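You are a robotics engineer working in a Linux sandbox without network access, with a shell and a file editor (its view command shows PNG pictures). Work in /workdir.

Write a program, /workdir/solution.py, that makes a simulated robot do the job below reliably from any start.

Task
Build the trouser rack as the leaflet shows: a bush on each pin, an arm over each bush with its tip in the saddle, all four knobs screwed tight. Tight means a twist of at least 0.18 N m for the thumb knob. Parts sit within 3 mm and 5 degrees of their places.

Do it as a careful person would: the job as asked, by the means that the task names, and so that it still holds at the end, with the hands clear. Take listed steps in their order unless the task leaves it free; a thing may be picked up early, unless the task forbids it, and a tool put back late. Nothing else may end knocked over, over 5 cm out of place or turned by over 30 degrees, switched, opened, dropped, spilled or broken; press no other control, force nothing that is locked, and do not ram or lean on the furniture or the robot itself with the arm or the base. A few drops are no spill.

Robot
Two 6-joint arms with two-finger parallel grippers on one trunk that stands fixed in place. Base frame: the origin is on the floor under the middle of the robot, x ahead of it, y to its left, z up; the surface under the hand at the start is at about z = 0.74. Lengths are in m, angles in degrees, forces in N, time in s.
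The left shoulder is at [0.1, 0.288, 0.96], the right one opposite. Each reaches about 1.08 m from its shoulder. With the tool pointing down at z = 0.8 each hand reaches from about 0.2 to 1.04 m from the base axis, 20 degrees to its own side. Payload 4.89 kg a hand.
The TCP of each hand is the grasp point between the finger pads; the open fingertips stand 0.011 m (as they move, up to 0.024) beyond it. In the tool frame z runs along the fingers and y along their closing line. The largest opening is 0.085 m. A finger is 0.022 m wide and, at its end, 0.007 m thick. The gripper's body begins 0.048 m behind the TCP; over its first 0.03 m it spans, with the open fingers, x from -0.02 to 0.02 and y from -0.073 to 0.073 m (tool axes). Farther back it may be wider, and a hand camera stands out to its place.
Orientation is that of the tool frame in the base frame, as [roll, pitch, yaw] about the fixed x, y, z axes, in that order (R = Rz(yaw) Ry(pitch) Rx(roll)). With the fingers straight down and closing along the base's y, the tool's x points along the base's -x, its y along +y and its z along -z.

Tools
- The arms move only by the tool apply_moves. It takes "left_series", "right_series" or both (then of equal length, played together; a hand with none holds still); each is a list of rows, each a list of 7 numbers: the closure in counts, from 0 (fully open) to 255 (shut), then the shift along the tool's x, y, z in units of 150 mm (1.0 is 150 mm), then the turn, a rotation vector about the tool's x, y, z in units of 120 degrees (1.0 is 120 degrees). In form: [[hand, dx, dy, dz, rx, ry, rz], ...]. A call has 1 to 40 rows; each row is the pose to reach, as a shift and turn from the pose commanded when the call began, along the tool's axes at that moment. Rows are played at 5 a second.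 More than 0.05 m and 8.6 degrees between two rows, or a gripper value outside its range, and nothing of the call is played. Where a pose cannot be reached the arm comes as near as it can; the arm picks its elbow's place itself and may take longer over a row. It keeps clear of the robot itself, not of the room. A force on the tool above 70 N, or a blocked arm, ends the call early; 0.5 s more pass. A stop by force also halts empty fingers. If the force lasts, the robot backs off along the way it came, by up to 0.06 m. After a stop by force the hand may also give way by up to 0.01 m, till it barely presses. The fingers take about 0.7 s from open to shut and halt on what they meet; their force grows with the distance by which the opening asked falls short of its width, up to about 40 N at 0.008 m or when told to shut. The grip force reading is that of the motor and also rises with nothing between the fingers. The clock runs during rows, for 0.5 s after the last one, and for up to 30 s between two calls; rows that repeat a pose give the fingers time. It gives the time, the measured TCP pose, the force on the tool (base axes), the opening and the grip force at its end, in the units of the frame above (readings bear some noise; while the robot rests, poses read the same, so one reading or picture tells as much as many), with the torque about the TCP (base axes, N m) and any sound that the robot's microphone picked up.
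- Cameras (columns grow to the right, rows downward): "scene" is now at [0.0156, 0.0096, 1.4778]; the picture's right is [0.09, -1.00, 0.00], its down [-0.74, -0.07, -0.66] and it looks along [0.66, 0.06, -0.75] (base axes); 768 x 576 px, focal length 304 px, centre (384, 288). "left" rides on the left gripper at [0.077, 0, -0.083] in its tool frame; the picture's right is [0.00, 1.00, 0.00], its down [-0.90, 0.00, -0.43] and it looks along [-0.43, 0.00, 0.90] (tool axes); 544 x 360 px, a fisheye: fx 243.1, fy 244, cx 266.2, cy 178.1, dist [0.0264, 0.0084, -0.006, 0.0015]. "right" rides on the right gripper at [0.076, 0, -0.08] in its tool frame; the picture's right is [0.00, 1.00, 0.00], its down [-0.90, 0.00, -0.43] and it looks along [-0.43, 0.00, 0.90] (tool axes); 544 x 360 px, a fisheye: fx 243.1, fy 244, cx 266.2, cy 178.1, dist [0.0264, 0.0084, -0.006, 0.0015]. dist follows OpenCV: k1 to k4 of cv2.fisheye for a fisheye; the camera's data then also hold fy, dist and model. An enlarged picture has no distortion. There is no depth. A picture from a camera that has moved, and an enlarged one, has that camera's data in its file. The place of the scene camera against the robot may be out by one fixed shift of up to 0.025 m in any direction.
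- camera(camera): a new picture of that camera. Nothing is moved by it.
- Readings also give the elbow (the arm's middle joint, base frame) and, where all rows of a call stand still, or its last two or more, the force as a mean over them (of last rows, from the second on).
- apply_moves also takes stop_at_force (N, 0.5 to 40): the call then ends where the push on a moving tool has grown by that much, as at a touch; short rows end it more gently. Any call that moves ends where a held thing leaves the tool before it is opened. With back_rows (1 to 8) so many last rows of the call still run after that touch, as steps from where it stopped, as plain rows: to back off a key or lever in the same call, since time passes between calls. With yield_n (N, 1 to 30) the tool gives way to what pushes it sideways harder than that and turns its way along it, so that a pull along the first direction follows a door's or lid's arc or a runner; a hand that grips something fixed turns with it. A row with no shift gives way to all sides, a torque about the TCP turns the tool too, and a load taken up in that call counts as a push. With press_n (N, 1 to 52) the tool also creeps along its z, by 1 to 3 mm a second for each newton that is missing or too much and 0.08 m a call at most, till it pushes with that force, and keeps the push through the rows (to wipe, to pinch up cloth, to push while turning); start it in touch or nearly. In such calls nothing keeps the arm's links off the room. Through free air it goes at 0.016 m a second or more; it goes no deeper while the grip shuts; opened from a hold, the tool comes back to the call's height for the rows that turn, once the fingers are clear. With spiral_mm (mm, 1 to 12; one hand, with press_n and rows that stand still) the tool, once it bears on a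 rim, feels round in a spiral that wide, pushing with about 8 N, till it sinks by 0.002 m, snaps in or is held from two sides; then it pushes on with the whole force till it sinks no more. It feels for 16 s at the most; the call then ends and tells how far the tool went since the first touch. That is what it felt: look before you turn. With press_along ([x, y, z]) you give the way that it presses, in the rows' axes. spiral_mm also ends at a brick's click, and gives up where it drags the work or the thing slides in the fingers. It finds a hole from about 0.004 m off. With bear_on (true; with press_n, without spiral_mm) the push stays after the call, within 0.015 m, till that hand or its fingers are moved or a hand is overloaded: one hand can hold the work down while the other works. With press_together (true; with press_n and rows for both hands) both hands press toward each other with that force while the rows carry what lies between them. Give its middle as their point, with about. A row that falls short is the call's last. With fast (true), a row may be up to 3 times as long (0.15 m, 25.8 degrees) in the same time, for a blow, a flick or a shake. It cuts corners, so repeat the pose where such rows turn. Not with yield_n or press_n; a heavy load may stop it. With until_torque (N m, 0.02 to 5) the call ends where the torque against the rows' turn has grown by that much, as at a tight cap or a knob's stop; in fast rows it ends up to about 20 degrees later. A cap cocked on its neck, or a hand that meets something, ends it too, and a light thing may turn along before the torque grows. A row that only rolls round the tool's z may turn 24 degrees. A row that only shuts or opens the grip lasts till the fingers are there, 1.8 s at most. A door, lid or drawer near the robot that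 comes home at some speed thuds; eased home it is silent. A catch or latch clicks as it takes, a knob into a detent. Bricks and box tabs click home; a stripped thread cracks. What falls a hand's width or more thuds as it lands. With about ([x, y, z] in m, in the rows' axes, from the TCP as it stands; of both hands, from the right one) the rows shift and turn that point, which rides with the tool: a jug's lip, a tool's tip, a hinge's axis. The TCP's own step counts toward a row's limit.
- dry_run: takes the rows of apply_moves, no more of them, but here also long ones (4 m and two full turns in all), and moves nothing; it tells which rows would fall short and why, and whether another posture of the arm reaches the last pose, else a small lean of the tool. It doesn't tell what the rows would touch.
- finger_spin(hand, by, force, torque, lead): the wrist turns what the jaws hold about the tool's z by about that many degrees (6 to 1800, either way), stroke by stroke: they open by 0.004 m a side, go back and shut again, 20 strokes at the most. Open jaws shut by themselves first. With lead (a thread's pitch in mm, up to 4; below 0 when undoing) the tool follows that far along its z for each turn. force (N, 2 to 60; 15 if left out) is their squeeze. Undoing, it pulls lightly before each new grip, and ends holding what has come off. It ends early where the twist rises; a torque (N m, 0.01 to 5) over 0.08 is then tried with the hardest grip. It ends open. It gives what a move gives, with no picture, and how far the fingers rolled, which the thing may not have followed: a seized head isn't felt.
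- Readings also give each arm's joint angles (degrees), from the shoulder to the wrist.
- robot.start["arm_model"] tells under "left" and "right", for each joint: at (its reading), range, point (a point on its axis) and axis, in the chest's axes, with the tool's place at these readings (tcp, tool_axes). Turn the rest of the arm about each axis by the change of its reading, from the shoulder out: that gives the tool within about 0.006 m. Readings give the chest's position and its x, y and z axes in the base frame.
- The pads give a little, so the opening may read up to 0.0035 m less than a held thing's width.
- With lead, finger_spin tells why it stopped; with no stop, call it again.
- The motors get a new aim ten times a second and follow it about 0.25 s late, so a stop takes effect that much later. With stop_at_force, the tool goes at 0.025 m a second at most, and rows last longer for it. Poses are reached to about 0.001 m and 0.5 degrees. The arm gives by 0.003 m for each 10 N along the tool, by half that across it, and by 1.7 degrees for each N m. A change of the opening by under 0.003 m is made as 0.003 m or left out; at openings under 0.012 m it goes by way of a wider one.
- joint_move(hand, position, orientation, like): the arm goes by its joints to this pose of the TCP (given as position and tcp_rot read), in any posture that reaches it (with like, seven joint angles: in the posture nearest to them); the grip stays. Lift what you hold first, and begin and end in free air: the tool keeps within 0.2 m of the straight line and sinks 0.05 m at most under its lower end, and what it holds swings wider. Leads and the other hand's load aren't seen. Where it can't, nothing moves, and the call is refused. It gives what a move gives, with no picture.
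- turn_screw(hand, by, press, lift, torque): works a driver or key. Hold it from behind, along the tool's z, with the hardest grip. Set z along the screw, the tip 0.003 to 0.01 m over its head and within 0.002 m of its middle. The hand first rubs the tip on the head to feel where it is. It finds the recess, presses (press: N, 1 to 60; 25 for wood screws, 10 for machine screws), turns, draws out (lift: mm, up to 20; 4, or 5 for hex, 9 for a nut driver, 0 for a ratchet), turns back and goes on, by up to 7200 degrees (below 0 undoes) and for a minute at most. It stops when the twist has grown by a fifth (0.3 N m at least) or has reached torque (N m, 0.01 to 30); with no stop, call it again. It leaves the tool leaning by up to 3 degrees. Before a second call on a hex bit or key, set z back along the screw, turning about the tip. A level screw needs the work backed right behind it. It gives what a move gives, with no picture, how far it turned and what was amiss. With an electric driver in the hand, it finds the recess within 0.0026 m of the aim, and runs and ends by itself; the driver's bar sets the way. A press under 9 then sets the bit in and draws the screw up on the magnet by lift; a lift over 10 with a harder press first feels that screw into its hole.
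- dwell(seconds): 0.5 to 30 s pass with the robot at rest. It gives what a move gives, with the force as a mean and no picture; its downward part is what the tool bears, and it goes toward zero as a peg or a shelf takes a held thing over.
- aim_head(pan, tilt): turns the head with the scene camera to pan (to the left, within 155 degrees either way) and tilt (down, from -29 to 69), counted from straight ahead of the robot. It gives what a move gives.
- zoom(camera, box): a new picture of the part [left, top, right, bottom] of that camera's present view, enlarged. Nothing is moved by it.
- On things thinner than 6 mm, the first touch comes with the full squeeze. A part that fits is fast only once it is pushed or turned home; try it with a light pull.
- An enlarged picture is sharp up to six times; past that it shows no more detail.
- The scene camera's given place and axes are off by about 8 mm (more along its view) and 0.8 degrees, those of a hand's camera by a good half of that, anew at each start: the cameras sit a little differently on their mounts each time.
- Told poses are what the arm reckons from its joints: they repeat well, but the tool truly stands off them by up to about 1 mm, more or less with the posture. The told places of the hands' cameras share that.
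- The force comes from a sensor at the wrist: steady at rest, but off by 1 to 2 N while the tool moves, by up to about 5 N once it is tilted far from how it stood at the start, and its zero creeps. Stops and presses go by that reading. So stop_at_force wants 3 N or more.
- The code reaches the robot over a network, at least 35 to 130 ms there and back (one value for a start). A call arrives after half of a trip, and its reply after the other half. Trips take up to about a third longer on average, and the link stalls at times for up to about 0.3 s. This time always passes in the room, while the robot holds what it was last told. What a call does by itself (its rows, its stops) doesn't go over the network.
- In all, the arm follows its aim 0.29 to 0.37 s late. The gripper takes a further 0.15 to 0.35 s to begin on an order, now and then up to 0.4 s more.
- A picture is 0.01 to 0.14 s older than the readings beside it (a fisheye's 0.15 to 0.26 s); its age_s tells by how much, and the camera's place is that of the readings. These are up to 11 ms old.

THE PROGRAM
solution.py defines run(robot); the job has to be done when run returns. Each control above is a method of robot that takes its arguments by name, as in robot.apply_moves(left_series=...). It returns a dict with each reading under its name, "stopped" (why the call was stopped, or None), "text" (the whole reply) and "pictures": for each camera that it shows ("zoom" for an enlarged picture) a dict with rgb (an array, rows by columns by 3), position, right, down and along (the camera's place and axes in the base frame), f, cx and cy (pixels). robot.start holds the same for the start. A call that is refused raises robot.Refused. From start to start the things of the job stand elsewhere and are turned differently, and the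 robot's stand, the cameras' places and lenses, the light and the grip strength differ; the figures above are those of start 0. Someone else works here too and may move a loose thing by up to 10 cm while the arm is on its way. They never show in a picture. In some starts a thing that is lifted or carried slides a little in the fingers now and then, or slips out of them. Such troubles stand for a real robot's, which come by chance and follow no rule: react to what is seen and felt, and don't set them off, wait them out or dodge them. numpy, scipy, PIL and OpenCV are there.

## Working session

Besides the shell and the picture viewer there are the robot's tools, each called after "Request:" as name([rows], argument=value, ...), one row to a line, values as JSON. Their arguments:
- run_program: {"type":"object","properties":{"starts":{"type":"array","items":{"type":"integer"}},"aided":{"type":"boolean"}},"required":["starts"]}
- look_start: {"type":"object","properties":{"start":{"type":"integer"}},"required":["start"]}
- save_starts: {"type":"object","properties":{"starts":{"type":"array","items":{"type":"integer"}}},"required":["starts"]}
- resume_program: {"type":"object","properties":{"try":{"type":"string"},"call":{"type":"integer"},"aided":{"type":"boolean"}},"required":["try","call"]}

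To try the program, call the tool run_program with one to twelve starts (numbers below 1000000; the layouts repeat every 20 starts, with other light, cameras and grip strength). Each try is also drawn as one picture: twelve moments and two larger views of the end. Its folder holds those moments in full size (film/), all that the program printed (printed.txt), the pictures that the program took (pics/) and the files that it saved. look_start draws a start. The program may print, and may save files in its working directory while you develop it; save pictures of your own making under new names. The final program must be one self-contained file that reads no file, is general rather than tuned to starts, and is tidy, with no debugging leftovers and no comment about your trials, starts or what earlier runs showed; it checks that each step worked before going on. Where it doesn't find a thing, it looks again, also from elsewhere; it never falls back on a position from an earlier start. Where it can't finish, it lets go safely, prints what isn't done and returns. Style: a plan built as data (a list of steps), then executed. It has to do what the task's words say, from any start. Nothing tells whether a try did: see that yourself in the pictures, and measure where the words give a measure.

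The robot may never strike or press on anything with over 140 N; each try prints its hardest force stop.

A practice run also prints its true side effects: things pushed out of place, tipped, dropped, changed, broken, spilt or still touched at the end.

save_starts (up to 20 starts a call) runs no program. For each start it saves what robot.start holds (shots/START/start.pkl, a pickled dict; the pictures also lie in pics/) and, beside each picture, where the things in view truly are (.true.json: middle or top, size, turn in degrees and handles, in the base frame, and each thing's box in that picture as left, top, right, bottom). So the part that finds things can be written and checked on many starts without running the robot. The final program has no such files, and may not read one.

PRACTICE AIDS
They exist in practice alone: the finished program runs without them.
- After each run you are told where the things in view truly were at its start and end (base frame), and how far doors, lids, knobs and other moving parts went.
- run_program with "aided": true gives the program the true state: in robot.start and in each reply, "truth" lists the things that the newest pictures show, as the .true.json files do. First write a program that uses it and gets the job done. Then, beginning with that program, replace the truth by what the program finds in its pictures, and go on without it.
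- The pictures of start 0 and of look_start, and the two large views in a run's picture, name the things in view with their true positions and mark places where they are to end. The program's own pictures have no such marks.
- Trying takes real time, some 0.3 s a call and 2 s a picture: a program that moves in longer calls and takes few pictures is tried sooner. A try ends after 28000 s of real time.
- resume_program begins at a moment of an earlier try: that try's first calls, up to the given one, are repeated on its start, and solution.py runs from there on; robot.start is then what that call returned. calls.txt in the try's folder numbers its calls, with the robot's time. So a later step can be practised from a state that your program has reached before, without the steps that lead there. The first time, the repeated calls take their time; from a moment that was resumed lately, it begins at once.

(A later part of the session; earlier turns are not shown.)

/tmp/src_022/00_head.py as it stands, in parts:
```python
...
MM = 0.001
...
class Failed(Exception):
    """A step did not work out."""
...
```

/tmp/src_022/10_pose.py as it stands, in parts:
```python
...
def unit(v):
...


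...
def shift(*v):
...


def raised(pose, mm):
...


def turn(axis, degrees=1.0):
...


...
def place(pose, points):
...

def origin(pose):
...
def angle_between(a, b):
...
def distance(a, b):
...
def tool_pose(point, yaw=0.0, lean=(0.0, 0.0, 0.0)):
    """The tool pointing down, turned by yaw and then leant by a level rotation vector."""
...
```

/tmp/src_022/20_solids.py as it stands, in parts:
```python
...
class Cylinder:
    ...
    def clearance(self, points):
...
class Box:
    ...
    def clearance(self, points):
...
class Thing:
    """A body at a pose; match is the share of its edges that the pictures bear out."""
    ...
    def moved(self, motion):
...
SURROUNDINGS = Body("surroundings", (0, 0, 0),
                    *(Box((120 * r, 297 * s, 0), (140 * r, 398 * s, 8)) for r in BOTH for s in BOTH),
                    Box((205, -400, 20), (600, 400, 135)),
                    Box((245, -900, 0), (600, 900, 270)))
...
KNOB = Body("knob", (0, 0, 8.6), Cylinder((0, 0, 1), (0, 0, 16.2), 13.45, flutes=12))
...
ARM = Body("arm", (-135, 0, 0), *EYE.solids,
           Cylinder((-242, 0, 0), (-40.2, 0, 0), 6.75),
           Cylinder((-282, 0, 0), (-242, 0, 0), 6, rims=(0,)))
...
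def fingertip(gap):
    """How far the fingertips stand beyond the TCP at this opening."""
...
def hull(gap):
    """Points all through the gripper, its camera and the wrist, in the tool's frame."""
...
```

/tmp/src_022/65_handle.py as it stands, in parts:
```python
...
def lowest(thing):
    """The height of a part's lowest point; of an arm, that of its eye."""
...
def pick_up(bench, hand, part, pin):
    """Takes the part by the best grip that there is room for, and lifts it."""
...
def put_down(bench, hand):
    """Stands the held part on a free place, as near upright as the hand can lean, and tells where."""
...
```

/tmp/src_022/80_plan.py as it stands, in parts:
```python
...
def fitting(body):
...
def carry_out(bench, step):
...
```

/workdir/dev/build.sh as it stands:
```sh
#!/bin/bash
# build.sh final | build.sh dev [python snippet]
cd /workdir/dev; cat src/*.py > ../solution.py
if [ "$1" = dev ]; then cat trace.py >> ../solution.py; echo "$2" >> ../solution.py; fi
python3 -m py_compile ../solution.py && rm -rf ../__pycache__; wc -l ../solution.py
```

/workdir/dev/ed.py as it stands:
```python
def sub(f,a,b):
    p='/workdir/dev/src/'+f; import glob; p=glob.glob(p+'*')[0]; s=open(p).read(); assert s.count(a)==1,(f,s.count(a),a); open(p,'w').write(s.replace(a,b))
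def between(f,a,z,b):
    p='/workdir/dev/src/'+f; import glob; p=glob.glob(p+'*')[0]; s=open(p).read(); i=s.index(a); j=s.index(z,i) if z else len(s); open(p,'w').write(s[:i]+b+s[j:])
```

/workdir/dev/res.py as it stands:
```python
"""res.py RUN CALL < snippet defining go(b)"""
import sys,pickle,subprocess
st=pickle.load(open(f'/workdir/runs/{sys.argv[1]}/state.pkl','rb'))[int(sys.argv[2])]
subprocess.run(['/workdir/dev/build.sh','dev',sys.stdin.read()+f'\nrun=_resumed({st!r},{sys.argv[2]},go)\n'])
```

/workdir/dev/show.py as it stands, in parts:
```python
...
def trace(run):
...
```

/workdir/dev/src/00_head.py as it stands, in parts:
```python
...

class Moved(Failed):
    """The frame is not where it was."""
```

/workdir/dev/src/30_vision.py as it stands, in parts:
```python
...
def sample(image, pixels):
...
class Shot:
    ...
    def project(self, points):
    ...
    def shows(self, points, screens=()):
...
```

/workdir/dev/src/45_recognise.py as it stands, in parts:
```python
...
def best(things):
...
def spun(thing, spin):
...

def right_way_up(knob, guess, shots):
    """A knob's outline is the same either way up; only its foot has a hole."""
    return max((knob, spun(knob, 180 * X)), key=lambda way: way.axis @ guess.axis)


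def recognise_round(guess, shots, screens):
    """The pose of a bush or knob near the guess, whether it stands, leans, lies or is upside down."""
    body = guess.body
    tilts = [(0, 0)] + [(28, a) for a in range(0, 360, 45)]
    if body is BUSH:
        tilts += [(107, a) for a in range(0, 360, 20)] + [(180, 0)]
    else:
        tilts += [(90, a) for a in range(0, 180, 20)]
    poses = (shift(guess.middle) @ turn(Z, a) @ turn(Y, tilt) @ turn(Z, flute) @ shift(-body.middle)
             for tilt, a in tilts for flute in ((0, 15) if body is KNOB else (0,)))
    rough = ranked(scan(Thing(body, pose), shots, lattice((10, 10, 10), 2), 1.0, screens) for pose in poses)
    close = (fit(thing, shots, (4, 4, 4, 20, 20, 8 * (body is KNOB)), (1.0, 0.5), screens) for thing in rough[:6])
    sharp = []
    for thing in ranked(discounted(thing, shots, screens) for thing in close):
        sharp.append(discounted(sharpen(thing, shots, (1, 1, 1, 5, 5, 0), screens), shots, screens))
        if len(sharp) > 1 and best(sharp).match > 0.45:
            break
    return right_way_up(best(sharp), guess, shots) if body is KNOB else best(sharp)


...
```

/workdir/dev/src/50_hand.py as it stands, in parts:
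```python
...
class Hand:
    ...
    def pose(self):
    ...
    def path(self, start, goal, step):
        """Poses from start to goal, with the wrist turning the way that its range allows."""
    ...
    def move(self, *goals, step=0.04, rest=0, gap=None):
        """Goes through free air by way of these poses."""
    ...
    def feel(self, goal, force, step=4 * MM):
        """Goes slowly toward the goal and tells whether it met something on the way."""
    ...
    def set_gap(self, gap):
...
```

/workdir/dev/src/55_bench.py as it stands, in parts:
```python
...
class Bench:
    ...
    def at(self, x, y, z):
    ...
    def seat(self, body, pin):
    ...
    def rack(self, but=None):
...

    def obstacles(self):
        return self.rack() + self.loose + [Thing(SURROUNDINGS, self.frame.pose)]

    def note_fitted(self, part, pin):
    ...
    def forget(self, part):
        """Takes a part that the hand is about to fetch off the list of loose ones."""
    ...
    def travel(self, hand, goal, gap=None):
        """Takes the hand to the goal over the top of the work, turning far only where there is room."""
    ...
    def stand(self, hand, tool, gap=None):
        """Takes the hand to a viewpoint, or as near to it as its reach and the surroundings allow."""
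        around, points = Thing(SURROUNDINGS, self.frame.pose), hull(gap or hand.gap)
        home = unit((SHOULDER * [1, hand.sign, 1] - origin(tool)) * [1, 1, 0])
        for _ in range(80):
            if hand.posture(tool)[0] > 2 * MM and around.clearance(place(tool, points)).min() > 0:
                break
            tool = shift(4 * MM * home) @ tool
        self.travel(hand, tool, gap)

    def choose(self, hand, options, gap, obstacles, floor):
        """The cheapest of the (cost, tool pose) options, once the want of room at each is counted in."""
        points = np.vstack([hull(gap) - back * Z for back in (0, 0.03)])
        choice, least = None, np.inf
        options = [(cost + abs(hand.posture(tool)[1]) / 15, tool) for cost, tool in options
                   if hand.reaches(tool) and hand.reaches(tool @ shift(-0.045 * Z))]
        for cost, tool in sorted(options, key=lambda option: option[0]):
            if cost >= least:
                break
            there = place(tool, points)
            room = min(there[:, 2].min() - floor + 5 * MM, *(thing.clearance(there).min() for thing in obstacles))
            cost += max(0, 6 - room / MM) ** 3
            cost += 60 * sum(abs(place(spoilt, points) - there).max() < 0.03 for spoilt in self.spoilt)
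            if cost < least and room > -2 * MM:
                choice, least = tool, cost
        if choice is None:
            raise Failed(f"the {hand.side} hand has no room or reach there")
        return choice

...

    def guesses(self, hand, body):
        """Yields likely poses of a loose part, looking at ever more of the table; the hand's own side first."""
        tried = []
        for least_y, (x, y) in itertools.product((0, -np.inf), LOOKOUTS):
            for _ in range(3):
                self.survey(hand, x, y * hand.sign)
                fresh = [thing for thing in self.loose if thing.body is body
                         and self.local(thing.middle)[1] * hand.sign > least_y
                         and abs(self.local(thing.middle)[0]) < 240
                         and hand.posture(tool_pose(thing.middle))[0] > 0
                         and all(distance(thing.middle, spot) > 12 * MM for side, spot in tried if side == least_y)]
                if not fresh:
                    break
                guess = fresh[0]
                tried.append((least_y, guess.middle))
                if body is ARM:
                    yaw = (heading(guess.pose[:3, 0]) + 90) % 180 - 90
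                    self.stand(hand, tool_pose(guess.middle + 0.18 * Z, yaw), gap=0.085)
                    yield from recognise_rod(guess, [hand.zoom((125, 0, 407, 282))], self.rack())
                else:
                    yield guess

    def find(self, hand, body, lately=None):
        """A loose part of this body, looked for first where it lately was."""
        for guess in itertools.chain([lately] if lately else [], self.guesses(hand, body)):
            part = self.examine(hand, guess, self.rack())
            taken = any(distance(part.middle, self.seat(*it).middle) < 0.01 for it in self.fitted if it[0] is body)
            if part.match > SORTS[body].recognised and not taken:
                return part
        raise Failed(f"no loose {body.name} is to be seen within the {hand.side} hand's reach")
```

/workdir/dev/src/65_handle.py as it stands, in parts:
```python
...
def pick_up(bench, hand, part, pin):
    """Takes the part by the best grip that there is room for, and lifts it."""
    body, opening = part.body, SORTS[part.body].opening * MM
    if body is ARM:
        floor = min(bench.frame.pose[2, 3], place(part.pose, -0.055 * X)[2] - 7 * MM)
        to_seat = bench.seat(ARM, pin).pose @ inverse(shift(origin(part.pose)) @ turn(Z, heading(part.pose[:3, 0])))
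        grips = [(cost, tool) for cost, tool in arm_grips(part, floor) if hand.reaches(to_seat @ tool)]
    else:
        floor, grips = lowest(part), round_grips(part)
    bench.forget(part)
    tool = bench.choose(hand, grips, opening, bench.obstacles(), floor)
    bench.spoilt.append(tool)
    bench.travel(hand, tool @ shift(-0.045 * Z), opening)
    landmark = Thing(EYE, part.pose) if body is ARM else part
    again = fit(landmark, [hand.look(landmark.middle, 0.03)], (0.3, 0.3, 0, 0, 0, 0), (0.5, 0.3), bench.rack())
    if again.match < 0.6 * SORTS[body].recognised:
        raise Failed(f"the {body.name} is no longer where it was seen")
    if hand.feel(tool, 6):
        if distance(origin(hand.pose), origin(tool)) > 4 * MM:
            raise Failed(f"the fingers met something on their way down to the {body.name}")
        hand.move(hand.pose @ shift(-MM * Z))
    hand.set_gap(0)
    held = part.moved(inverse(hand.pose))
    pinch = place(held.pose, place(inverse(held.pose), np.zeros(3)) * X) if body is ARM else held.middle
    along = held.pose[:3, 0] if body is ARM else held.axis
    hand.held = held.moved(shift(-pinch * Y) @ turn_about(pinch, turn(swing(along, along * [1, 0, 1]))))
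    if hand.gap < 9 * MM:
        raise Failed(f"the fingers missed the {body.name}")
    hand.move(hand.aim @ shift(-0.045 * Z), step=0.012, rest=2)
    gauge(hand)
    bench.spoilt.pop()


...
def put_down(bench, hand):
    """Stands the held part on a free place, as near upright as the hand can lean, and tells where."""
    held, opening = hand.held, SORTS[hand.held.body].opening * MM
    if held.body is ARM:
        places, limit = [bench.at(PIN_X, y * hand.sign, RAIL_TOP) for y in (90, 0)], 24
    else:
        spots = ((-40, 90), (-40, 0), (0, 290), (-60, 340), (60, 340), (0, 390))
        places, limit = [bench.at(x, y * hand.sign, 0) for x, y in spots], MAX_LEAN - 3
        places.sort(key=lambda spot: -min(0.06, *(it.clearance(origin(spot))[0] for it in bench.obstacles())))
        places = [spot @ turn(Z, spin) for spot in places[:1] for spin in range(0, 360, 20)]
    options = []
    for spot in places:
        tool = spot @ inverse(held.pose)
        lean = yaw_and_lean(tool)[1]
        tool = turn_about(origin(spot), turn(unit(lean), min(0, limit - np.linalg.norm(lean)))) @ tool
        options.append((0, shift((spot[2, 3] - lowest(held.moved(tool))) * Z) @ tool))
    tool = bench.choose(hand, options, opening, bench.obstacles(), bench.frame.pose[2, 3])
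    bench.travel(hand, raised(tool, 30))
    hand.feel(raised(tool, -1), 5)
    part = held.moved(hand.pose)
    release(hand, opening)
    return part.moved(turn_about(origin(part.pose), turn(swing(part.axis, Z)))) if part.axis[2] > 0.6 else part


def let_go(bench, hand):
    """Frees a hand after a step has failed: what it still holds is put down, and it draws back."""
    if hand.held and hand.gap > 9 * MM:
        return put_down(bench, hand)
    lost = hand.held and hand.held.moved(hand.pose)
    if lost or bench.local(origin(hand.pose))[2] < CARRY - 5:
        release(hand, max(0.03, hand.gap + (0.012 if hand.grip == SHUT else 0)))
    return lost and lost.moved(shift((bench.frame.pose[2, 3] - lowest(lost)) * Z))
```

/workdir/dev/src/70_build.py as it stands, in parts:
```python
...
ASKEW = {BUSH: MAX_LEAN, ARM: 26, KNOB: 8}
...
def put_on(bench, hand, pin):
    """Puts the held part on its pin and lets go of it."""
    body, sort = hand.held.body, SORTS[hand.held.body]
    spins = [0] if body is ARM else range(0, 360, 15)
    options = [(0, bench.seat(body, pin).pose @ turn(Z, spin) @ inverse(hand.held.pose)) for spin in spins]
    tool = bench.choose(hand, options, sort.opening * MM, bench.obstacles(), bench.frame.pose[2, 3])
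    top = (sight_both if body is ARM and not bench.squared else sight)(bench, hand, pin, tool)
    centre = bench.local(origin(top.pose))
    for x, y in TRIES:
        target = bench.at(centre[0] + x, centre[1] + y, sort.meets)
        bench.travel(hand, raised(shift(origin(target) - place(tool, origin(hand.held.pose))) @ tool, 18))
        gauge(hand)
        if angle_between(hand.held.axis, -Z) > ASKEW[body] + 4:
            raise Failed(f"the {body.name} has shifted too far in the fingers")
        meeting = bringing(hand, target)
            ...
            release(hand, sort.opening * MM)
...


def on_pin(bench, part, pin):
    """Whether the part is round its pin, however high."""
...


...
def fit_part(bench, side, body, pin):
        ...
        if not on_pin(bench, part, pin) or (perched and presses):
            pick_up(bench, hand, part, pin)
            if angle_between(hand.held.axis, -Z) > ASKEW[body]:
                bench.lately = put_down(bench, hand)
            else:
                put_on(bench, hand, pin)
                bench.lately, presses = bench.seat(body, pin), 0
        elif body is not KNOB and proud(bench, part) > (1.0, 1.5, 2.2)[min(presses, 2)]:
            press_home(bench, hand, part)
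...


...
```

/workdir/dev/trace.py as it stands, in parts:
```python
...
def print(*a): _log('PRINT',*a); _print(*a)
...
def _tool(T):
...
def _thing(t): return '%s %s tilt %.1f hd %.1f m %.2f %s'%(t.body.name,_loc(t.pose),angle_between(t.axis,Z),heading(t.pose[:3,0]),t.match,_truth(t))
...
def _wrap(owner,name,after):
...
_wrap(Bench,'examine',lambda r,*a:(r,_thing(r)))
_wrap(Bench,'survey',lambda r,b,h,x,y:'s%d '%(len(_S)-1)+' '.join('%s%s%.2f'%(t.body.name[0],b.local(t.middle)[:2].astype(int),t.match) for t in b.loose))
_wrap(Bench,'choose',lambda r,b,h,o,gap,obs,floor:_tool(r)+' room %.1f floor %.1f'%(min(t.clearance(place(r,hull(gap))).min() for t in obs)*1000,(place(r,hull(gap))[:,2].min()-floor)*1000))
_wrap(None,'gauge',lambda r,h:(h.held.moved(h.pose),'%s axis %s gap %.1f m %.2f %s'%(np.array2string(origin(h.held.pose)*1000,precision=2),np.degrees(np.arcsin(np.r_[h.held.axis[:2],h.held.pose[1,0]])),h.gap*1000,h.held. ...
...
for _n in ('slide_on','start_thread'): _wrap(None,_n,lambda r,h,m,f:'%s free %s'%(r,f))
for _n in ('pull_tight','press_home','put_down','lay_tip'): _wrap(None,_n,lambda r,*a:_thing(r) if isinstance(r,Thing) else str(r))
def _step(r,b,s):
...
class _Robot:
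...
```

View /tmp/m.png

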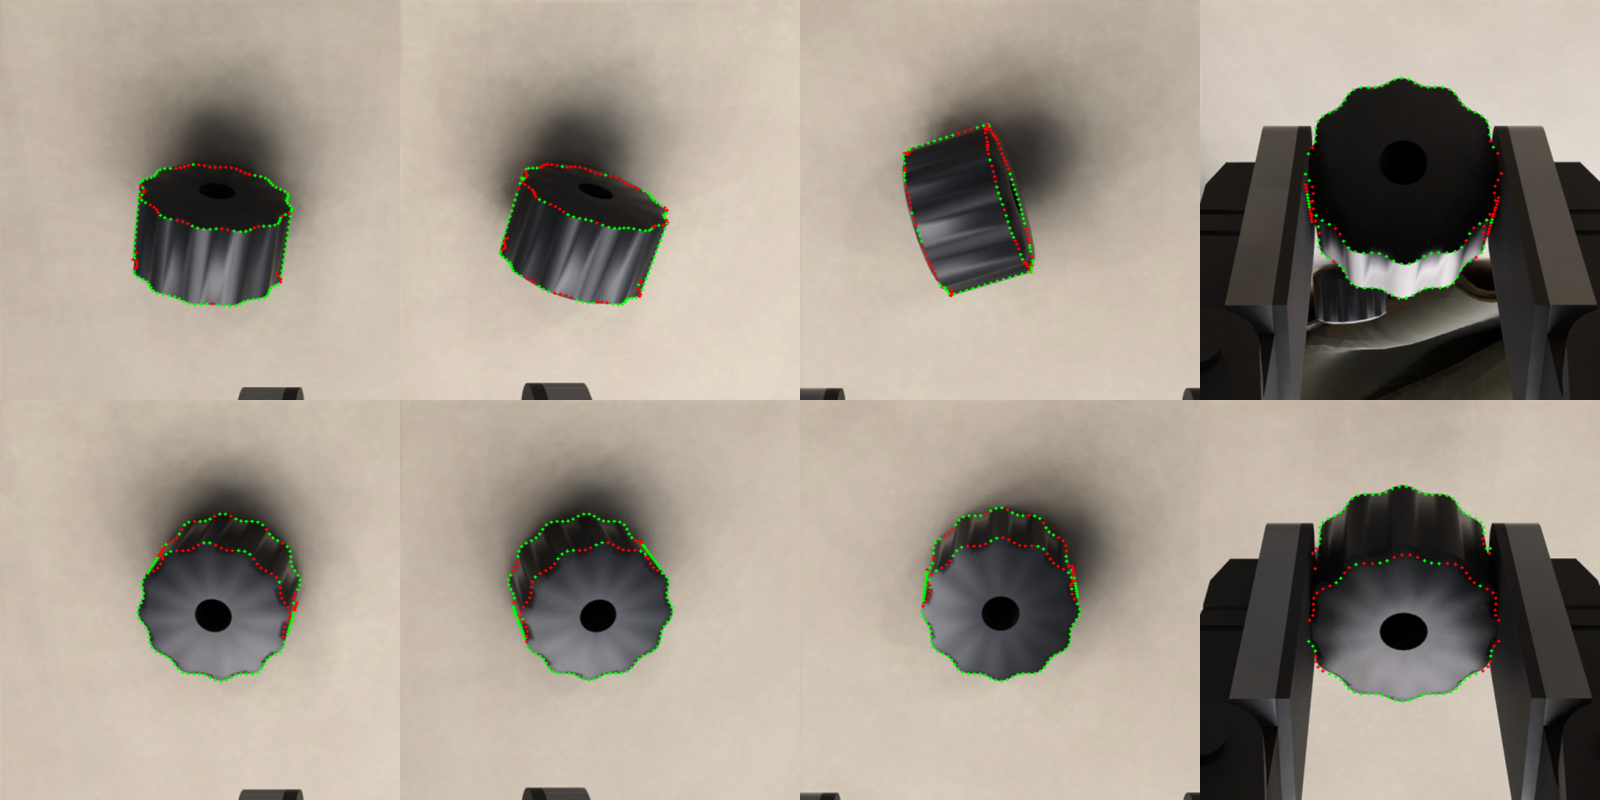

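```bash
cd /workdir/dev; python3 - <<'E'
from ed import *
between('45','def right_way_up(','def recognise_round(','''def right_way_up(knob, guess, shots, screens):
    """A knob's outline is the same either way up, but its foot shows a black hole."""
    ways = sorted((knob, spun(knob, 180 * X)), key=lambda way: -way.axis @ guess.axis)
    ring = np.array([turn(Z, a)[:3, 0] for a in range(0, 360, 30)]) * MM

    def facing(view):
        way, shot = view
        return unit(way.middle - shot.eye) @ way.axis * shot.shows(place(way.pose, ring), screens).all()

    way, shot = max(itertools.product(ways, shots), key=facing)
    if facing((way, shot)) < 0.35:
        return ways[0]
    middle, around = (np.median(sample(shot.rgb, shot.project(place(way.pose, [r * ring])))) for r in (1, 7))
    return way if middle < 0.6 * around else spun(way, 180 * X)


''')
sub('45','right_way_up(best(sharp), guess, shots)','right_way_up(best(sharp), guess, shots, screens)')
E
cat > /tmp/t.py <<'E'
import sys; sys.path.insert(0,'/workdir/dev')
from show import *
import lib
R=[]; om=np.median
for d in sorted(glob.glob('/workdir/runs/02[2-4]_*')+glob.glob('/workdir/runs/019_start3')):
    shot,E,S=trace(d.split('/')[-1])
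    for n,(name,i,j,b,P,m) in enumerate(E):
        if name=='examine' and b=='KNOB' and (.3<m<.9 or '023' in d):
            v=[]; np.median=lambda a:(v.append(om(a)),v[-1])[1]
            k=Thing(KNOB,P,m); r=right_way_up(k,k,[shot(x) for x in range(i,j)],[]); np.median=om
            if v: R.append((v[0]/v[1],*v))
            if not v or r.axis@k.axis<0 or k.axis[2]<.5: print(d[-12:],n,v,round(k.axis[2],1),round(r.axis@k.axis))
print(np.round(sorted(R)[:10],2), len(R), min(r[2] for r in R))
E
python3 /tmp/t.py
```

```text
022_start104 69 [np.float32(24.811523), np.float32(25.402832)] 0.0 1
023_start101 2 [np.float32(2.3984375), np.float32(19.0)] 0.0 -1
023_start101 3 [np.float32(2.0), np.float32(23.0)] 0.0 -1
024_start101 2 [np.float32(2.875), np.float32(23.0)] 0.0 -1
024_start101 4 [np.float32(0.484375), np.float32(70.865234)] 1.0 -1
[[ 0.01  0.48 70.87]
 [ 0.09  2.   23.  ]
 [ 0.12  2.88 23.  ]
 [ 0.13  2.4  19.  ]
 [ 0.93 66.63 71.63]
 [ 0.96 72.29 75.  ]
 [ 0.97 71.88 74.05]
 [ 0.98 46.4  47.57]
 [ 0.98 24.81 25.4 ]
 [ 0.98 90.69 92.26]] 96 19.0
```

```bash
cd /workdir/dev; python3 - <<'E'
from ed import *
sub('45','middle < 0.6 * around','middle < 0.7 * around')
sub('00','''class Moved(Failed):''','''class Cramped(Failed):
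    """The hand has no room for what it is to do."""


class Moved(Failed):''')
sub('55','''    def obstacles(self):
        return self.rack() + self.loose + [Thing(SURROUNDINGS, self.frame.pose)]
''','''    def room(self, points):
        """How far these points keep off the rack and the loose parts."""
        return min(thing.clearance(points).min() for thing in self.rack() + self.loose)

    def leeway(self, points):
        """How far these points keep off the surroundings."""
        return Thing(SURROUNDINGS, self.frame.pose).clearance(points).min()
''')
sub('55','''        around, points = Thing(SURROUNDINGS, self.frame.pose), hull(gap or hand.gap)
''','''        points = hull(gap or hand.gap)
''')
sub('55','around.clearance(place(tool, points)).min() > 0','self.leeway(place(tool, points)) > 0')
sub('55','def choose(self, hand, options, gap, obstacles, floor):','def choose(self, hand, options, gap, floor):')
between('55','            room = min(there[:, 2].min()','        return choice','''            room = min(there[:, 2].min() - floor + 5 * MM, self.room(there))
            cost += max(0, 6 - min(room, self.leeway(there)) / MM) ** 3
            cost += 60 * sum(abs(place(spoilt, points) - there).max() < 0.03 for spoilt in self.spoilt)
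            if cost < least and room > -2 * MM:
                choice, least = tool, cost
        if choice is None:
            raise Cramped(f"the {hand.side} hand has no room or reach there")
''')
sub('55','''    def guesses(self, hand, body):''','''    def guesses(self, hand, body, lately):''')
sub('55','''                guess = fresh[0]
''','''                guess = min(fresh, key=lambda thing: distance(thing.middle, lately.middle)) if lately else fresh[0]
''')
sub('55','self.guesses(hand, body))','self.guesses(hand, body, lately))')
sub('65','''    bench.forget(part)
    tool = bench.choose(hand, grips, opening, bench.obstacles(), floor)
''','''    bench.forget(part)
    across = bench.frame.pose[:3, 1]
    under_arm = body is not ARM and any(thing.clearance(part.middle + 0.03 * Z)[0] < 16 * MM
                                        for thing in bench.rack() if thing.body is ARM)
    if under_arm:
        grips = [(cost, tool) for cost, tool in grips if abs(tool[:3, 2] @ across) > 0.3]
    tool = bench.choose(hand, grips, opening, floor)
''')
sub('65','''    hand.move(hand.aim @ shift(-0.045 * Z), step=0.012, rest=2)
''','''    if under_arm:
        out = shift(-0.022 * np.sign(tool[:3, 2] @ across) * across)
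        hand.move(raised(hand.aim, 4), out @ raised(hand.aim, 4), step=0.006)
    hand.move(hand.aim @ shift(-0.045 * Z), step=0.012, rest=2)
''')
sub('65','''        places.sort(key=lambda spot: -min(0.06, *(it.clearance(origin(spot))[0] for it in bench.obstacles())))
        places = [spot @ turn(Z, spin) for spot in places[:1] for spin in range(0, 360, 20)]
''','''        freest = max(places, key=lambda spot: min(0.06, bench.room(origin(spot)), bench.leeway(origin(spot))))
        places = [freest @ turn(Z, spin) for spin in range(0, 360, 20)]
''')
sub('65','opening, bench.obstacles(), bench.frame','opening, bench.frame')
sub('70','sort.opening * MM, bench.obstacles(), bench.frame','sort.opening * MM, bench.frame')
sub('65','''def let_go(''','''def draw_out(bench, hand, part):
    """Draws a part out of a tight spot with the shut fingertips on top of it, and tells where to."""
    spot = place(part.pose, -0.055 * X) if part.body is ARM else part.middle
    half = 7 * MM if part.body is ARM else spot[2] - lowest(part)
    ways = (0.025 * turn(Z, a)[:3, 0] for a in range(0, 360, 15))
    way = max(ways, key=lambda way: min(bench.room(spot + way), bench.leeway(spot + way)))
    top = spot + way / 6 + (half + fingertip(0)) * Z
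    tool = bench.choose(hand, [(0, tool_pose(top, yaw)) for yaw in range(-90, 90, 15)], 0, spot[2] - half)
    bench.travel(hand, raised(tool, 30), 0)
    hand.feel(raised(tool, -6), 4)
    hand.move(raised(hand.aim, -1), shift(way) @ raised(hand.aim, -1), step=3 * MM, rest=1)
    hand.move(raised(hand.aim, 40), step=0.01)
    return part.moved(shift(way))


def let_go(''')
sub('70','''            pick_up(bench, hand, part, pin)
            if angle_between(hand.held.axis, -Z) > ASKEW[body]:
                bench.lately = put_down(bench, hand)
            else:
                put_on(bench, hand, pin)
                bench.lately, presses = bench.seat(body, pin), 0
''','''            bench.lately, presses = fetch(bench, hand, part, pin), 0
''')
sub('70','''def on_pin(''','''def fetch(bench, hand, part, pin):
    """Takes a loose part to its pin, or first to where it can be gripped better, and tells where it is."""
    try:
        pick_up(bench, hand, part, pin)
    except Cramped:
        return draw_out(bench, hand, part)
    if angle_between(hand.held.axis, -Z) > ASKEW[part.body]:
        return put_down(bench, hand)
    put_on(bench, hand, pin)
    return bench.seat(part.body, pin)


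def on_pin(''')
s=open('trace.py').read()
i=s.index("_wrap(Bench,'choose'"); j=s.index("\n",i)
s=s[:i]+"_wrap(Bench,'choose',lambda r,b,h,o,gap,floor:_tool(r)+' room %.1f lee %.0f floor %.1f'%(b.room(place(r,hull(gap)))*1000,b.leeway(place(r,hull(gap)))*1000,(place(r,hull(gap))[:,2].min()-floor)*1000))"+s[j:]
s=s.replace("'put_down','lay_tip')","'put_down','lay_tip','draw_out')")
s=s.replace("_wrap(Bench,'survey'","_wrap(None,'recognise_rod',lambda r,*a:'s%d '%(len(_S)-1)+' / '.join(_thing(t) for t in r))\n_wrap(Bench,'survey'")
open('trace.py','w').write(s)
E
cat > awk_arm.py <<'E'
def go(b):
    G=globals(); real=put_on; G['ATTEMPTS']=14
    drops=[(77,235,110,0),(77,195,110,0),(77,105,110,0),(40,150,110,25)]
    def fake(bench,h,pin):
        if not drops:
            G['put_on']=real; rb=bringing
            G['bringing']=lambda hand,t:rb(hand,t@turn(Z,4)); real(bench,h,pin); G['bringing']=rb; return
        x,y,z,a=drops.pop(0); bench.travel(h,tool_pose(origin(bench.at(x,y,z)),a)); h.set_gap(.03); h.set_gap(0)
        raise Failed('LET FALL call %d'%_Robot.n)
    G['put_on']=fake
    carry_out(b,fitting(ARM)[0]); carry_out(b,fitting(ARM)[1])
E
python3 res.py 022_start101 159 < awk_arm.py
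```

```text
1559 ../solution.py
```

Request:
resume_program(try="022_start101", call=159, aided=true)

```text
start 101: the program ran to its end; ended at 899 s after 389 calls; force stops 0; side effects: none; picture: runs/025_start101/film.png
truly, at the start (base frame, m): rack frame middle [0.532, -0.034, 0.775], turned -90.0 degrees; nylon bush middle [0.488, 0.404, 0.756], turned -5.0 degrees; trouser arm middle [0.53, 0.281, 0.762], turned -90.0 degrees; nylon bush middle [0.486, 0.215, 0.756], turned -90.0 degrees; trouser arm middle [0.53, 0.346, 0.762], turned -90.0 degrees; nylon bush middle [0.446, -0.285, 0.756], turned -94.0 degrees; trouser arm middle [0.533, -0.349, 0.762], turned -90.0 degrees; nylon bush middle [0.437, -0.459, 0.756], turned -63.0 degrees; trouser arm middle [0.533, -0.414, 0.762], turned -90.0 degrees; thumb knob middle [0.708, 0.205, 0.754], turned 21.0 degrees; thumb knob middle [0.636, 0.216, 0.756], turned -90.0 degrees; thumb knob middle [0.568, -0.284, 0.756], turned -90.0 degrees; thumb knob middle [0.678, -0.279, 0.756], turned -176.0 degrees; cream work board middle [0.532, -0.034, 0.748], turned -90.0 degrees; rack leaflet middle [0.888, -0.477, 0.873], turned -94.0 degrees; white lounge t-shirt middle [0.838, -0.132, 0.784], its own corners (two of the hem, then the upper outer ends) [[0.932, -0.124, 0.743], [0.828, -0.15, 0.742], [0.919, -0.003, 0.752], [0.907, -0.192, 0.741]], the middle of its top edge [0.728, -0.1, 0.745], 12% lying open
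truly, at the end (base frame, m): rack frame middle [0.532, -0.035, 0.775], turned -90.0 degrees; nylon bush middle [0.663, 0.101, 0.786], turned -36.0 degrees; trouser arm middle [0.533, 0.072, 0.787], turned -89.0 degrees; nylon bush middle [0.663, 0.01, 0.786], turned -105.0 degrees; trouser arm middle [0.545, 0.058, 0.786], turned 97.0 degrees; nylon bush middle [0.664, -0.079, 0.786], turned -79.0 degrees; trouser arm middle [0.533, -0.35, 0.762], turned -90.0 degrees; nylon bush middle [0.665, -0.17, 0.786], turned -35.0 degrees; trouser arm middle [0.533, -0.415, 0.762], turned -90.0 degrees; thumb knob middle [0.719, 0.228, 0.748], turned 29.0 degrees; thumb knob middle [0.631, 0.225, 0.756], turned -93.0 degrees; thumb knob middle [0.568, -0.284, 0.756], turned -90.0 degrees; thumb knob middle [0.678, -0.279, 0.756], turned -176.0 degrees; white lounge t-shirt middle [0.838, -0.132, 0.784], its own corners (two of the hem, then the upper outer ends) [[0.932, -0.124, 0.743], [0.828, -0.15, 0.742], [0.919, -0.003, 0.752], [0.907, -0.192, 0.741]], the middle of its top edge [0.728, -0.1, 0.745], 12% lying open; cream work board middle [0.532, -0.035, 0.748], turned -90.0 degrees; rack leaflet middle [0.888, -0.477, 0.873], turned -94.0 degrees
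LL call 183
Trying to put the arm on the outer left pin: LET FALL call 207
Trying to put the arm on the outer left pin: the fingers met something on their way down to the arm
Trying to put the arm on the outer left pin: the fingers met something on their way down to the arm
Trying to put the arm on the outer left pin: the fingers met something on their way down to the arm
Trying to put the arm on the outer left pin: the fingers met something on their way down to the arm
Trying to put the arm on the outer left pin: the fingers met something on their way down to the arm
Trying to put the arm on the outer left pin: the fingers met something on their way down to the arm
Trying to put the arm on the outer left pin: the fingers met something on their way down to the arm
Trying to put the arm on the outer left pin: the fingers met something on their way down to the arm
Trying to put the arm on the outer left pin: the fingers met something on their way down to the arm
Trying to put the arm on the outer left pin: the fingers met something on their way down to the arm
Trying to put the arm on the outer left pin: the fingers met something on their way down to the arm
Trying to put the arm on the outer left pin: the fingers met something on their way down to the arm
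Trying to put the arm on the inner left pin: the fingers met something on their way down to the arm
Trying to put the arm on the inner left pin: the fingers met something on their way down to the arm
Trying to put the arm on the inner left pin: the fingers met something on their way down to the arm
Trying to put the arm on the inner left pin: the arm is no longer where it was seen
Trying to put the arm on the inner left pin: the arm is no longer where it was seen
Trying to put the arm on the inner left pin: LET FALL call 453
Trying to put the arm on the inner left pin: the arm is no longer where it was seen
Trying to put the arm on the inner left pin: the fingers met something on their way down to the arm
Trying to put the arm on the inner left pin: the arm is no longer where it was seen
Trying to put the arm on the inner left pin: the arm is no longer where it was seen
Trying to put the arm on the inner left pin: the arm is no longer where it was seen
Trying to put the arm on the inner left pin: the left hand has no room or reach there
Trying to put the arm on the inner left pin: the left hand has no room or reach there
Trying to put the arm on the inner left pin: the left hand has no room or reach there
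```

```bash
cd /workdir/dev; grep -v "STOP\|feel\|gauge\|sight" ../runs/025_start101/log.txt | cut -c1-200 | head -70
```

```text
 293.2 survey s0 a[-20 381]0.98 a[-19 313]0.98 k[167 237]1.14 k[ 94 249]1.13
 295.7 recognise_rod s1 arm [-129.5  369.3    8. ] tilt 0.0 hd -176.0 m 0.32 | truth d[ 5.2 -2.7 -5.5] t0 / arm [119.  388.8   8. ] tilt 0.0 hd 4.0 m 0.30 | truth d[-15.8  -0.7  -5.5] t0
 301.3 examine #0 arm [-130.   378.2    3.3] tilt 77.5 hd -176.5 m 0.32 | truth d[4.  5.1 3.1] t0
 307.4 examine #1 arm [134.5 379.6  15. ] tilt 0.5 hd 0.1 m 0.66 | truth d[-0.5 -0.5  0.4] t0
 307.4 choose [ 79.4 379.8  28.2] yaw 0 lean [ 0. -0.] room 34.0 lee 29 floor 5.0
 321.1 TEXT heard: thud
 322.5 PRINT Trying to put the arm on the outer left pin: LET FALL call 183
 329.8 examine #3 arm [135.4 224.5   7.6] tilt 4.0 hd -2.3 m 0.82 | truth d[-0.7  0.1 -0.9] t4
 329.8 choose [ 76.5 228.2  37.4] yaw -15 lean [-0. -0.] room 5.3 lee 68 floor 14.0
 340.6 draw_out arm [111.3 231.1   7.6] tilt 4.0 hd -2.3 m 0.82 | truth d[-24.8   6.5  -0.9] t4
 344.5 examine #4 arm [111.7 230.4   7.5] tilt 3.7 hd -2.3 m 0.73 | truth d[-0.5  0.7 -1.2] t4
 344.5 choose [ 26.5 234.3  24.4] yaw -2 lean [-0. -1.] room 1.4 lee 88 floor 1.6
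 357.9 TEXT heard: thud
 359.3 PRINT Trying to put the arm on the outer left pin: LET FALL call 207
 366.8 examine #6 arm [138.2 206.6   5.2] tilt 69.4 hd 1.4 m 0.49 | truth d[-26.8 -23.7   2.1] t176
 366.8 choose [ 81.1 209.2  37.2] yaw -90 lean [-0. -0.] room -1.9 lee 62 floor 14.0
 378.6 draw_out arm [125.8 228.3   5.2] tilt 69.4 hd 1.4 m 0.49 | truth d[-39.3  -2.1   2.1] t176
 384.6 examine #7 arm [113.3 228.    7.6] tilt 75.1 hd -0.9 m 0.37 | truth d[-51.8   3.1   7.3] t176
 389.3 survey s20 a[-21 313]0.98 a[  6 226]0.97 k[ 89 254]0.97 k[170 254]0.84
 392.0 recognise_rod s21 arm [-88.1 217.    8. ] tilt 0.0 hd 180.0 m 0.33 | truth d[ 16.7 -11.2   1.5] t176 / arm [145.9 217.7   8. ] tilt 0.0 hd 0.0 m 0.33 | truth d[-19.3  -9.2   1.5] t176
 397.5 examine #8 arm [-105.2  224.4    7.7] tilt 69.8 hd -177.4 m 0.28 | truth d[-0.7  2.4 -6.1] t176
 403.6 examine #9 arm [164.9 228.1   7. ] tilt 3.8 hd -0.0 m 0.75 | truth d[-0.3  1.3 -1.7] t176
 403.6 choose [113.9 229.4  36.7] yaw -15 lean [-0. -0.] room 8.2 lee 44 floor 14.0
 414.1 draw_out arm [189.1 234.4   7. ] tilt 3.8 hd -0.0 m 0.75 | truth d[23.8  7.8 -1.7] t176
 418.1 examine #10 arm [185.5 230.6   7.1] tilt 14.9 hd -0.1 m 0.78 | truth d[-0.8  0.2 -0.6] t165
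 418.1 choose [115.3 231.1  24.4] yaw -0 lean [-0. -1.] room -1.4 lee 40 floor 1.6
 424.0 PRINT Trying to put the arm on the outer left pin: the fingers met something on their way down to the arm
 431.1 examine #11 arm [185.3 230.5   7.3] tilt 14.9 hd -0.2 m 0.78 | truth d[-0.9  0.4 -0.7] t165
 431.1 choose [115.1 231.2  24.5] yaw -0 lean [-0. -1.] room -1.4 lee 39 floor 1.6
 437.0 PRINT Trying to put the arm on the outer left pin: the fingers met something on their way down to the arm
 443.9 examine #12 arm [185.3 230.6   7.2] tilt 15.0 hd 0.2 m 0.78 | truth d[-0.9 -0.6  1.5] t165
 443.9 choose [130.4 230.7  24.8] yaw 0 lean [-0.  0.] room -1.8 lee 36 floor 1.7
 449.9 PRINT Trying to put the arm on the outer left pin: the fingers met something on their way down to the arm
 456.5 examine #13 arm [185.5 230.6   7.1] tilt 14.9 hd -0.2 m 0.79 | truth d[-0.7  0.4 -0.6] t165
 456.5 choose [115.4 231.2  24.5] yaw -0 lean [-0. -1.] room -1.3 lee 39 floor 1.6
 462.5 PRINT Trying to put the arm on the outer left pin: the fingers met something on their way down to the arm
 469.2 examine #14 arm [185.6 230.6   6.7] tilt 14.8 hd -0.2 m 0.78 | truth d[-0.7  0.3 -1.2] t165
 469.2 choose [115.4 231.2  24. ] yaw -0 lean [-0. -1.] room -1.4 lee 39 floor 1.6
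 475.2 PRINT Trying to put the arm on the outer left pin: the fingers met something on their way down to the arm
 482.1 examine #15 arm [185.6 230.6   7. ] tilt 14.8 hd -0.2 m 0.78 | truth d[-0.6  0.3 -1. ] t165
 482.1 choose [115.4 231.2  24.2] yaw -0 lean [-0. -1.] room -1.3 lee 39 floor 1.6
 488.1 PRINT Trying to put the arm on the outer left pin: the fingers met something on their way down to the arm
 494.7 examine #16 arm [185.4 230.4   7.1] tilt 14.9 hd -0.2 m 0.78 | truth d[-0.8  0.2 -0.7] t165
 494.7 choose [115.3 231.1  24.4] yaw -0 lean [-0. -1.] room -1.5 lee 40 floor 1.6
 500.8 PRINT Trying to put the arm on the outer left pin: the fingers met something on their way down to the arm
 507.4 examine #17 arm [185.8 230.5   6.5] tilt 14.8 hd -0.2 m 0.78 | truth d[-0.4  0.3 -1.4] t165
 507.4 choose [115.6 231.1  23.7] yaw -0 lean [-0. -1.] room -1.4 lee 39 floor 1.6
 513.5 PRINT Trying to put the arm on the outer left pin: the fingers met something on their way down to the arm
 520.1 examine #18 arm [185.4 230.4   6.9] tilt 14.8 hd -0.3 m 0.78 | truth d[-0.8  1.3 -1. ] t165
 520.1 choose [115.2 231.1  24.2] yaw -0 lean [-0. -1.] room -1.4 lee 39 floor 1.6
 526.3 PRINT Trying to put the arm on the outer left pin: the fingers met something on their way down to the arm
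 533.5 examine #19 arm [185.7 230.6   6.6] tilt 14.7 hd -0.2 m 0.78 | truth d[-0.5  1.4 -1.4] t165
 533.5 choose [115.5 231.3  23.8] yaw -0 lean [-0. -1.] room -1.3 lee 39 floor 1.6
 539.5 PRINT Trying to put the arm on the outer left pin: the fingers met something on their way down to the arm
 546.4 examine #20 arm [185.5 230.2   7.1] tilt 14.8 hd -0.2 m 0.77 | truth d[-0.7  1.1 -0.8] t165
 546.4 choose [115.3 230.9  24.3] yaw -0 lean [-0. -1.] room -1.7 lee 40 floor 1.6
 552.5 PRINT Trying to put the arm on the outer left pin: the fingers met something on their way down to the arm
 559.7 examine #21 arm [185.4 230.3   7.1] tilt 14.9 hd -0.2 m 0.78 | truth d[-0.9  1.1 -0.8] t165
 559.7 choose [115.2 230.9  24.3] yaw -0 lean [-0. -1.] room -1.6 lee 40 floor 1.6
 565.8 PRINT Trying to put the arm on the outer left pin: the fingers met something on their way down to the arm
 568.5 carry_out ===== put the arm on the outer left pin False  real 623 call 345
 572.7 examine #22 arm [185.5 230.3   7.1] tilt 14.7 hd -0.2 m 0.77 | truth d[-0.7  1.1 -0.8] t165
 572.7 choose [115.3 230.9  24.3] yaw -0 lean [-0. -1.] room -1.7 lee 40 floor 1.6
 578.8 PRINT Trying to put the arm on the inner left pin: the fingers met something on their way down to the arm
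 585.2 examine #23 arm [185.6 230.4   7.1] tilt 14.8 hd -0.3 m 0.78 | truth d[-0.7  1.3 -0.7] t165
 585.2 choose [115.4 231.1  24.4] yaw -0 lean [-0. -1.] room -1.5 lee 40 floor 1.6
 591.3 PRINT Trying to put the arm on the inner left pin: the fingers met something on their way down to the arm
 598.4 examine #24 arm [185.3 230.2   7.1] tilt 14.9 hd -0.3 m 0.78 | truth d[-0.9  1.1 -0.8] t165
 598.4 choose [115.1 230.9  24.3] yaw -0 lean [-0. -1.] room -1.7 lee 40 floor 1.6
 604.5 PRINT Trying to put the arm on the inner left pin: the fingers met something on their way down to the arm
```

```bash
cd /workdir/dev; grep -v "STOP\|gauge\|sight" ../runs/025_start101/log.txt | awk '$1>604' | cut -c1-190 | sed 's/Trying to put the arm on the inner left pin//' | head -64; grep "feel True" ../runs/025_start101/log.txt | sed -n 4,6p
```

```text
 604.5 feel True F [0.1 0.2 1.3] err [-0.6  0.3 15.8]
 604.5 PRINT : the fingers met something on their way down to the arm
 611.1 examine #25 arm [185.4 230.3   7.4] tilt 15.0 hd 0.2 m 0.78 | truth d[-0.9  0.2  2.2] t165
 611.1 choose [130.4 234.6  38.5] yaw -15 lean [-0. -0.] room 13.6 lee 27 floor 14.0
 617.6 feel True F [0.1 0.2 0.5] err [-0.  -0.4  3.6]
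 622.1 draw_out arm [185.5 255.3   7.4] tilt 15.0 hd 0.2 m 0.78 | truth d[-0.9 25.2  2.2] t165
 626.0 examine #26 arm [175.4 243.9  26.6] tilt 81.0 hd 2.7 m 0.24 | truth d[-10.    0.8   6.3] t105
 630.8 survey s75 a[-21 315]0.98 a[ 45 238]0.92 k[ 89 257]1.16 k[167 257]0.90
 633.5 recognise_rod s76 arm [-87.9 244.7   8. ] tilt 40.0 hd 178.0 m 0.37 | truth d[-4.3  1.8  1.5] t105 / arm [186.9 231.8   8. ] tilt 0.0 hd -2.0 m 0.34 | truth d[ 0.7 -0.2  1.5] t105
 639.0 examine #27 arm [-81.6 235.5  -1.8] tilt 75.1 hd -178.2 m 0.40 | truth d[1.5 1.7 3.9] t105
 639.0 choose [-28.5 236.9  20.9] yaw -178 lean [ 0. -5.] room 4.2 lee 82 floor 0.9
 647.4 PRINT : the arm is no longer where it was seen
 659.9 examine #28 arm [-86.  239.    8.8] tilt 75.8 hd 179.8 m 0.35 | truth d[-2.4  0.2 -2.8] t105
 664.3 survey s82 a[-19 315]0.98 a[ 44 238]0.92 k[ 89 257]1.15 k[167 257]0.92
 666.9 recognise_rod s83 arm [-88.5 240.3   8. ] tilt 40.0 hd 179.0 m 0.37 | truth d[-4.8 -0.2  1.5] t105 / arm [185.5 236.1   8. ] tilt 40.0 hd -1.0 m 0.34 | truth d[-0.8  1.8  1.5] t105
 672.5 examine #29 arm [-81.4 235.8  -3.2] tilt 76.6 hd -178.3 m 0.39 | truth d[1.6 1.6 4.5] t105
 672.5 choose [-28.6 237.1  20.3] yaw 2 lean [ 0. -6.] room 4.4 lee 80 floor 0.8
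 675.6 PRINT : the arm is no longer where it was seen
 682.6 examine #30 arm [-68.4 238.1   6.4] tilt 79.1 hd -179.5 m 0.40 | truth d[15.1  1.1  7.3] t105
 682.6 choose [  0.7 238.3  24.8] yaw -180 lean [ 0. -3.] room 5.8 lee 100 floor 1.2
 694.3 feel False F [-0.3  0.4  0. ] err [-0.3  0.1 -0. ]
 697.6 choose [61.7 82.8 58.5] yaw 1 lean [24.  0.] room 41.2 lee 104 floor 29.5
 708.7 feel False F [0.4 1.3 1.9] err [-0.2  0.3  0.8]
 711.4 put_down arm [131.7  89.8  42.9] tilt 60.6 hd 0.2 m 0.47 | truth d[ -50.7 -148.6   -7.3] t105
 715.8 examine #32 arm [133.1  90.7  35.4] tilt 70.2 hd -0.7 m 0.36 | truth d[-15.3   1.4   1.1] t90
 721.1 survey s94 a[-19 315]0.98 k[ 89 260]1.15 k[169 261]0.89
 723.4 recognise_rod s95 arm [-129.4  322.8    8. ] tilt 0.0 hd 177.0 m 0.31 | truth d[ 5.7  0.3 -5.5] t0 / arm [118.2 305.3   8. ] tilt 0.0 hd -3.0 m 0.29 | truth d[-16.3  -1.7  -5.5] t0
 728.6 examine #33 arm [-129.9  319.2   -2. ] tilt 74.7 hd 178.6 m 0.33 | truth d[  5.3   0.4 -17.8] t0
 734.7 examine #34 arm [134.8 314.8  14.5] tilt 0.6 hd -0.1 m 0.67 | truth d[ 0.1  1.  -0.4] t0
 734.7 choose [ 79.7 315.2  27.6] yaw -0 lean [-0. -1.] room 14.3 lee 29 floor 4.4
 740.9 feel False F [-0.8  0.2  0.2] err [-0.3 -0.3  0.1]
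 749.2 TEXT heard: thud
 750.6 PRINT : LET FALL call 453
 757.9 examine #36 arm [147.3 100.6  13.5] tilt 49.2 hd 2.1 m 0.46 | truth d[ -1.1   4.6 -25.5] t90
 757.9 choose [92.2 98.8 26.5] yaw 2 lean [ 0. -1.] room 10.0 lee 74 floor 3.3
 760.2 PRINT : the arm is no longer where it was seen
 767.3 examine #37 arm [147.7 103.3   8.3] tilt 23.8 hd 1.6 m 0.42 | truth d[ -0.7   8.6 -32.3] t90
 767.3 choose [ 62.3 101.3  24.8] yaw 2 lean [ 0. -1.] room 36.5 lee 105 floor 1.5
 771.5 feel True F [-0.2  0.5  0.3] err [-0.6 -0.2 39.3]
 771.5 PRINT : the fingers met something on their way down to the arm
 779.0 examine #38 arm [145.7 103.9  11.9] tilt 21.0 hd 2.7 m 0.44 | truth d[ -2.7   5.5 -23. ] t84
 779.0 choose [ 91.  101.6  26.6] yaw -177 lean [-0.  1.] room 11.1 lee 11 floor 3.3
 787.6 PRINT : the arm is no longer where it was seen
 800.7 examine #39 arm [146.9 103.9  11.4] tilt 26.0 hd 2.4 m 0.42 | truth d[ -1.4   6.3 -21.8] t84
 800.7 choose [ 92.4 101.9  26.7] yaw 2 lean [-0.  2.] room 9.8 lee 70 floor 3.4
 803.1 PRINT : the arm is no longer where it was seen
 810.5 examine #40 arm [148.1 101.8   8.1] tilt 20.6 hd 1.4 m 0.40 | truth d[  0.    6.5 -18.5] t84
 810.5 choose [ 94.4 100.8  26.1] yaw 1 lean [-0.  5.] room 8.0 lee 63 floor 2.4
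 813.0 PRINT : the arm is no longer where it was seen
 820.1 examine #41 arm [154.7  99.1  -5.1] tilt 20.5 hd 2.2 m 0.29 | truth d[  6.4   2.  -35.9] t84
 825.4 survey s120 k[ 89 260]1.16 k[169 261]0.93
 828.5 survey s121 
 831.3 survey s122 k[ 89 255]1.34
 834.4 survey s123 k[ 92 257]0.89 k[171 258]0.81 k[261  -5]0.69
 838.0 survey s124 k[ 91 264]1.15
 842.7 survey s125 k[ 94 250]1.10 k[ 135 -240]1.07 k[174 245]1.01 k[  26 -245]0.93 k[339 -34]0.83
 846.1 survey s126 a[ -79 -320]0.71 k[ 133 -243]1.32
 849.0 survey s127 a[ -21 -315]0.99 a[ -24 -380]0.96 k[ 135 -246]1.12 k[  25 -253]0.96
 854.1 survey s128 k[ 89 260]1.16 k[169 261]0.93
 857.5 survey s129 
 860.2 survey s130 k[ 88 255]1.34
 863.3 survey s131 k[ 90 257]0.90 k[171 258]0.81 k[261  -7]0.72
 866.8 survey s132 k[ 93 264]1.14
 871.5 survey s133 k[ 94 250]1.10 k[ 135 -240]1.07 k[172 247]0.99 k[  26 -245]0.94 k[339 -34]0.84
 424.0 feel True F [0.1 0.2 1.1] err [-0.1  0.3 15.6]
 437.0 feel True F [-0.3  0.3  0.8] err [ 0.   0.2 15.5]
 449.9 feel True F [-0.5  1.8 -0.3] err [ 0.4  1.1 13. ]
```

```bash
cd /workdir/dev; python3 show.py 025_start101 s1 s76 s94 s120 6 27 36 12
```

```text
(no output)
```

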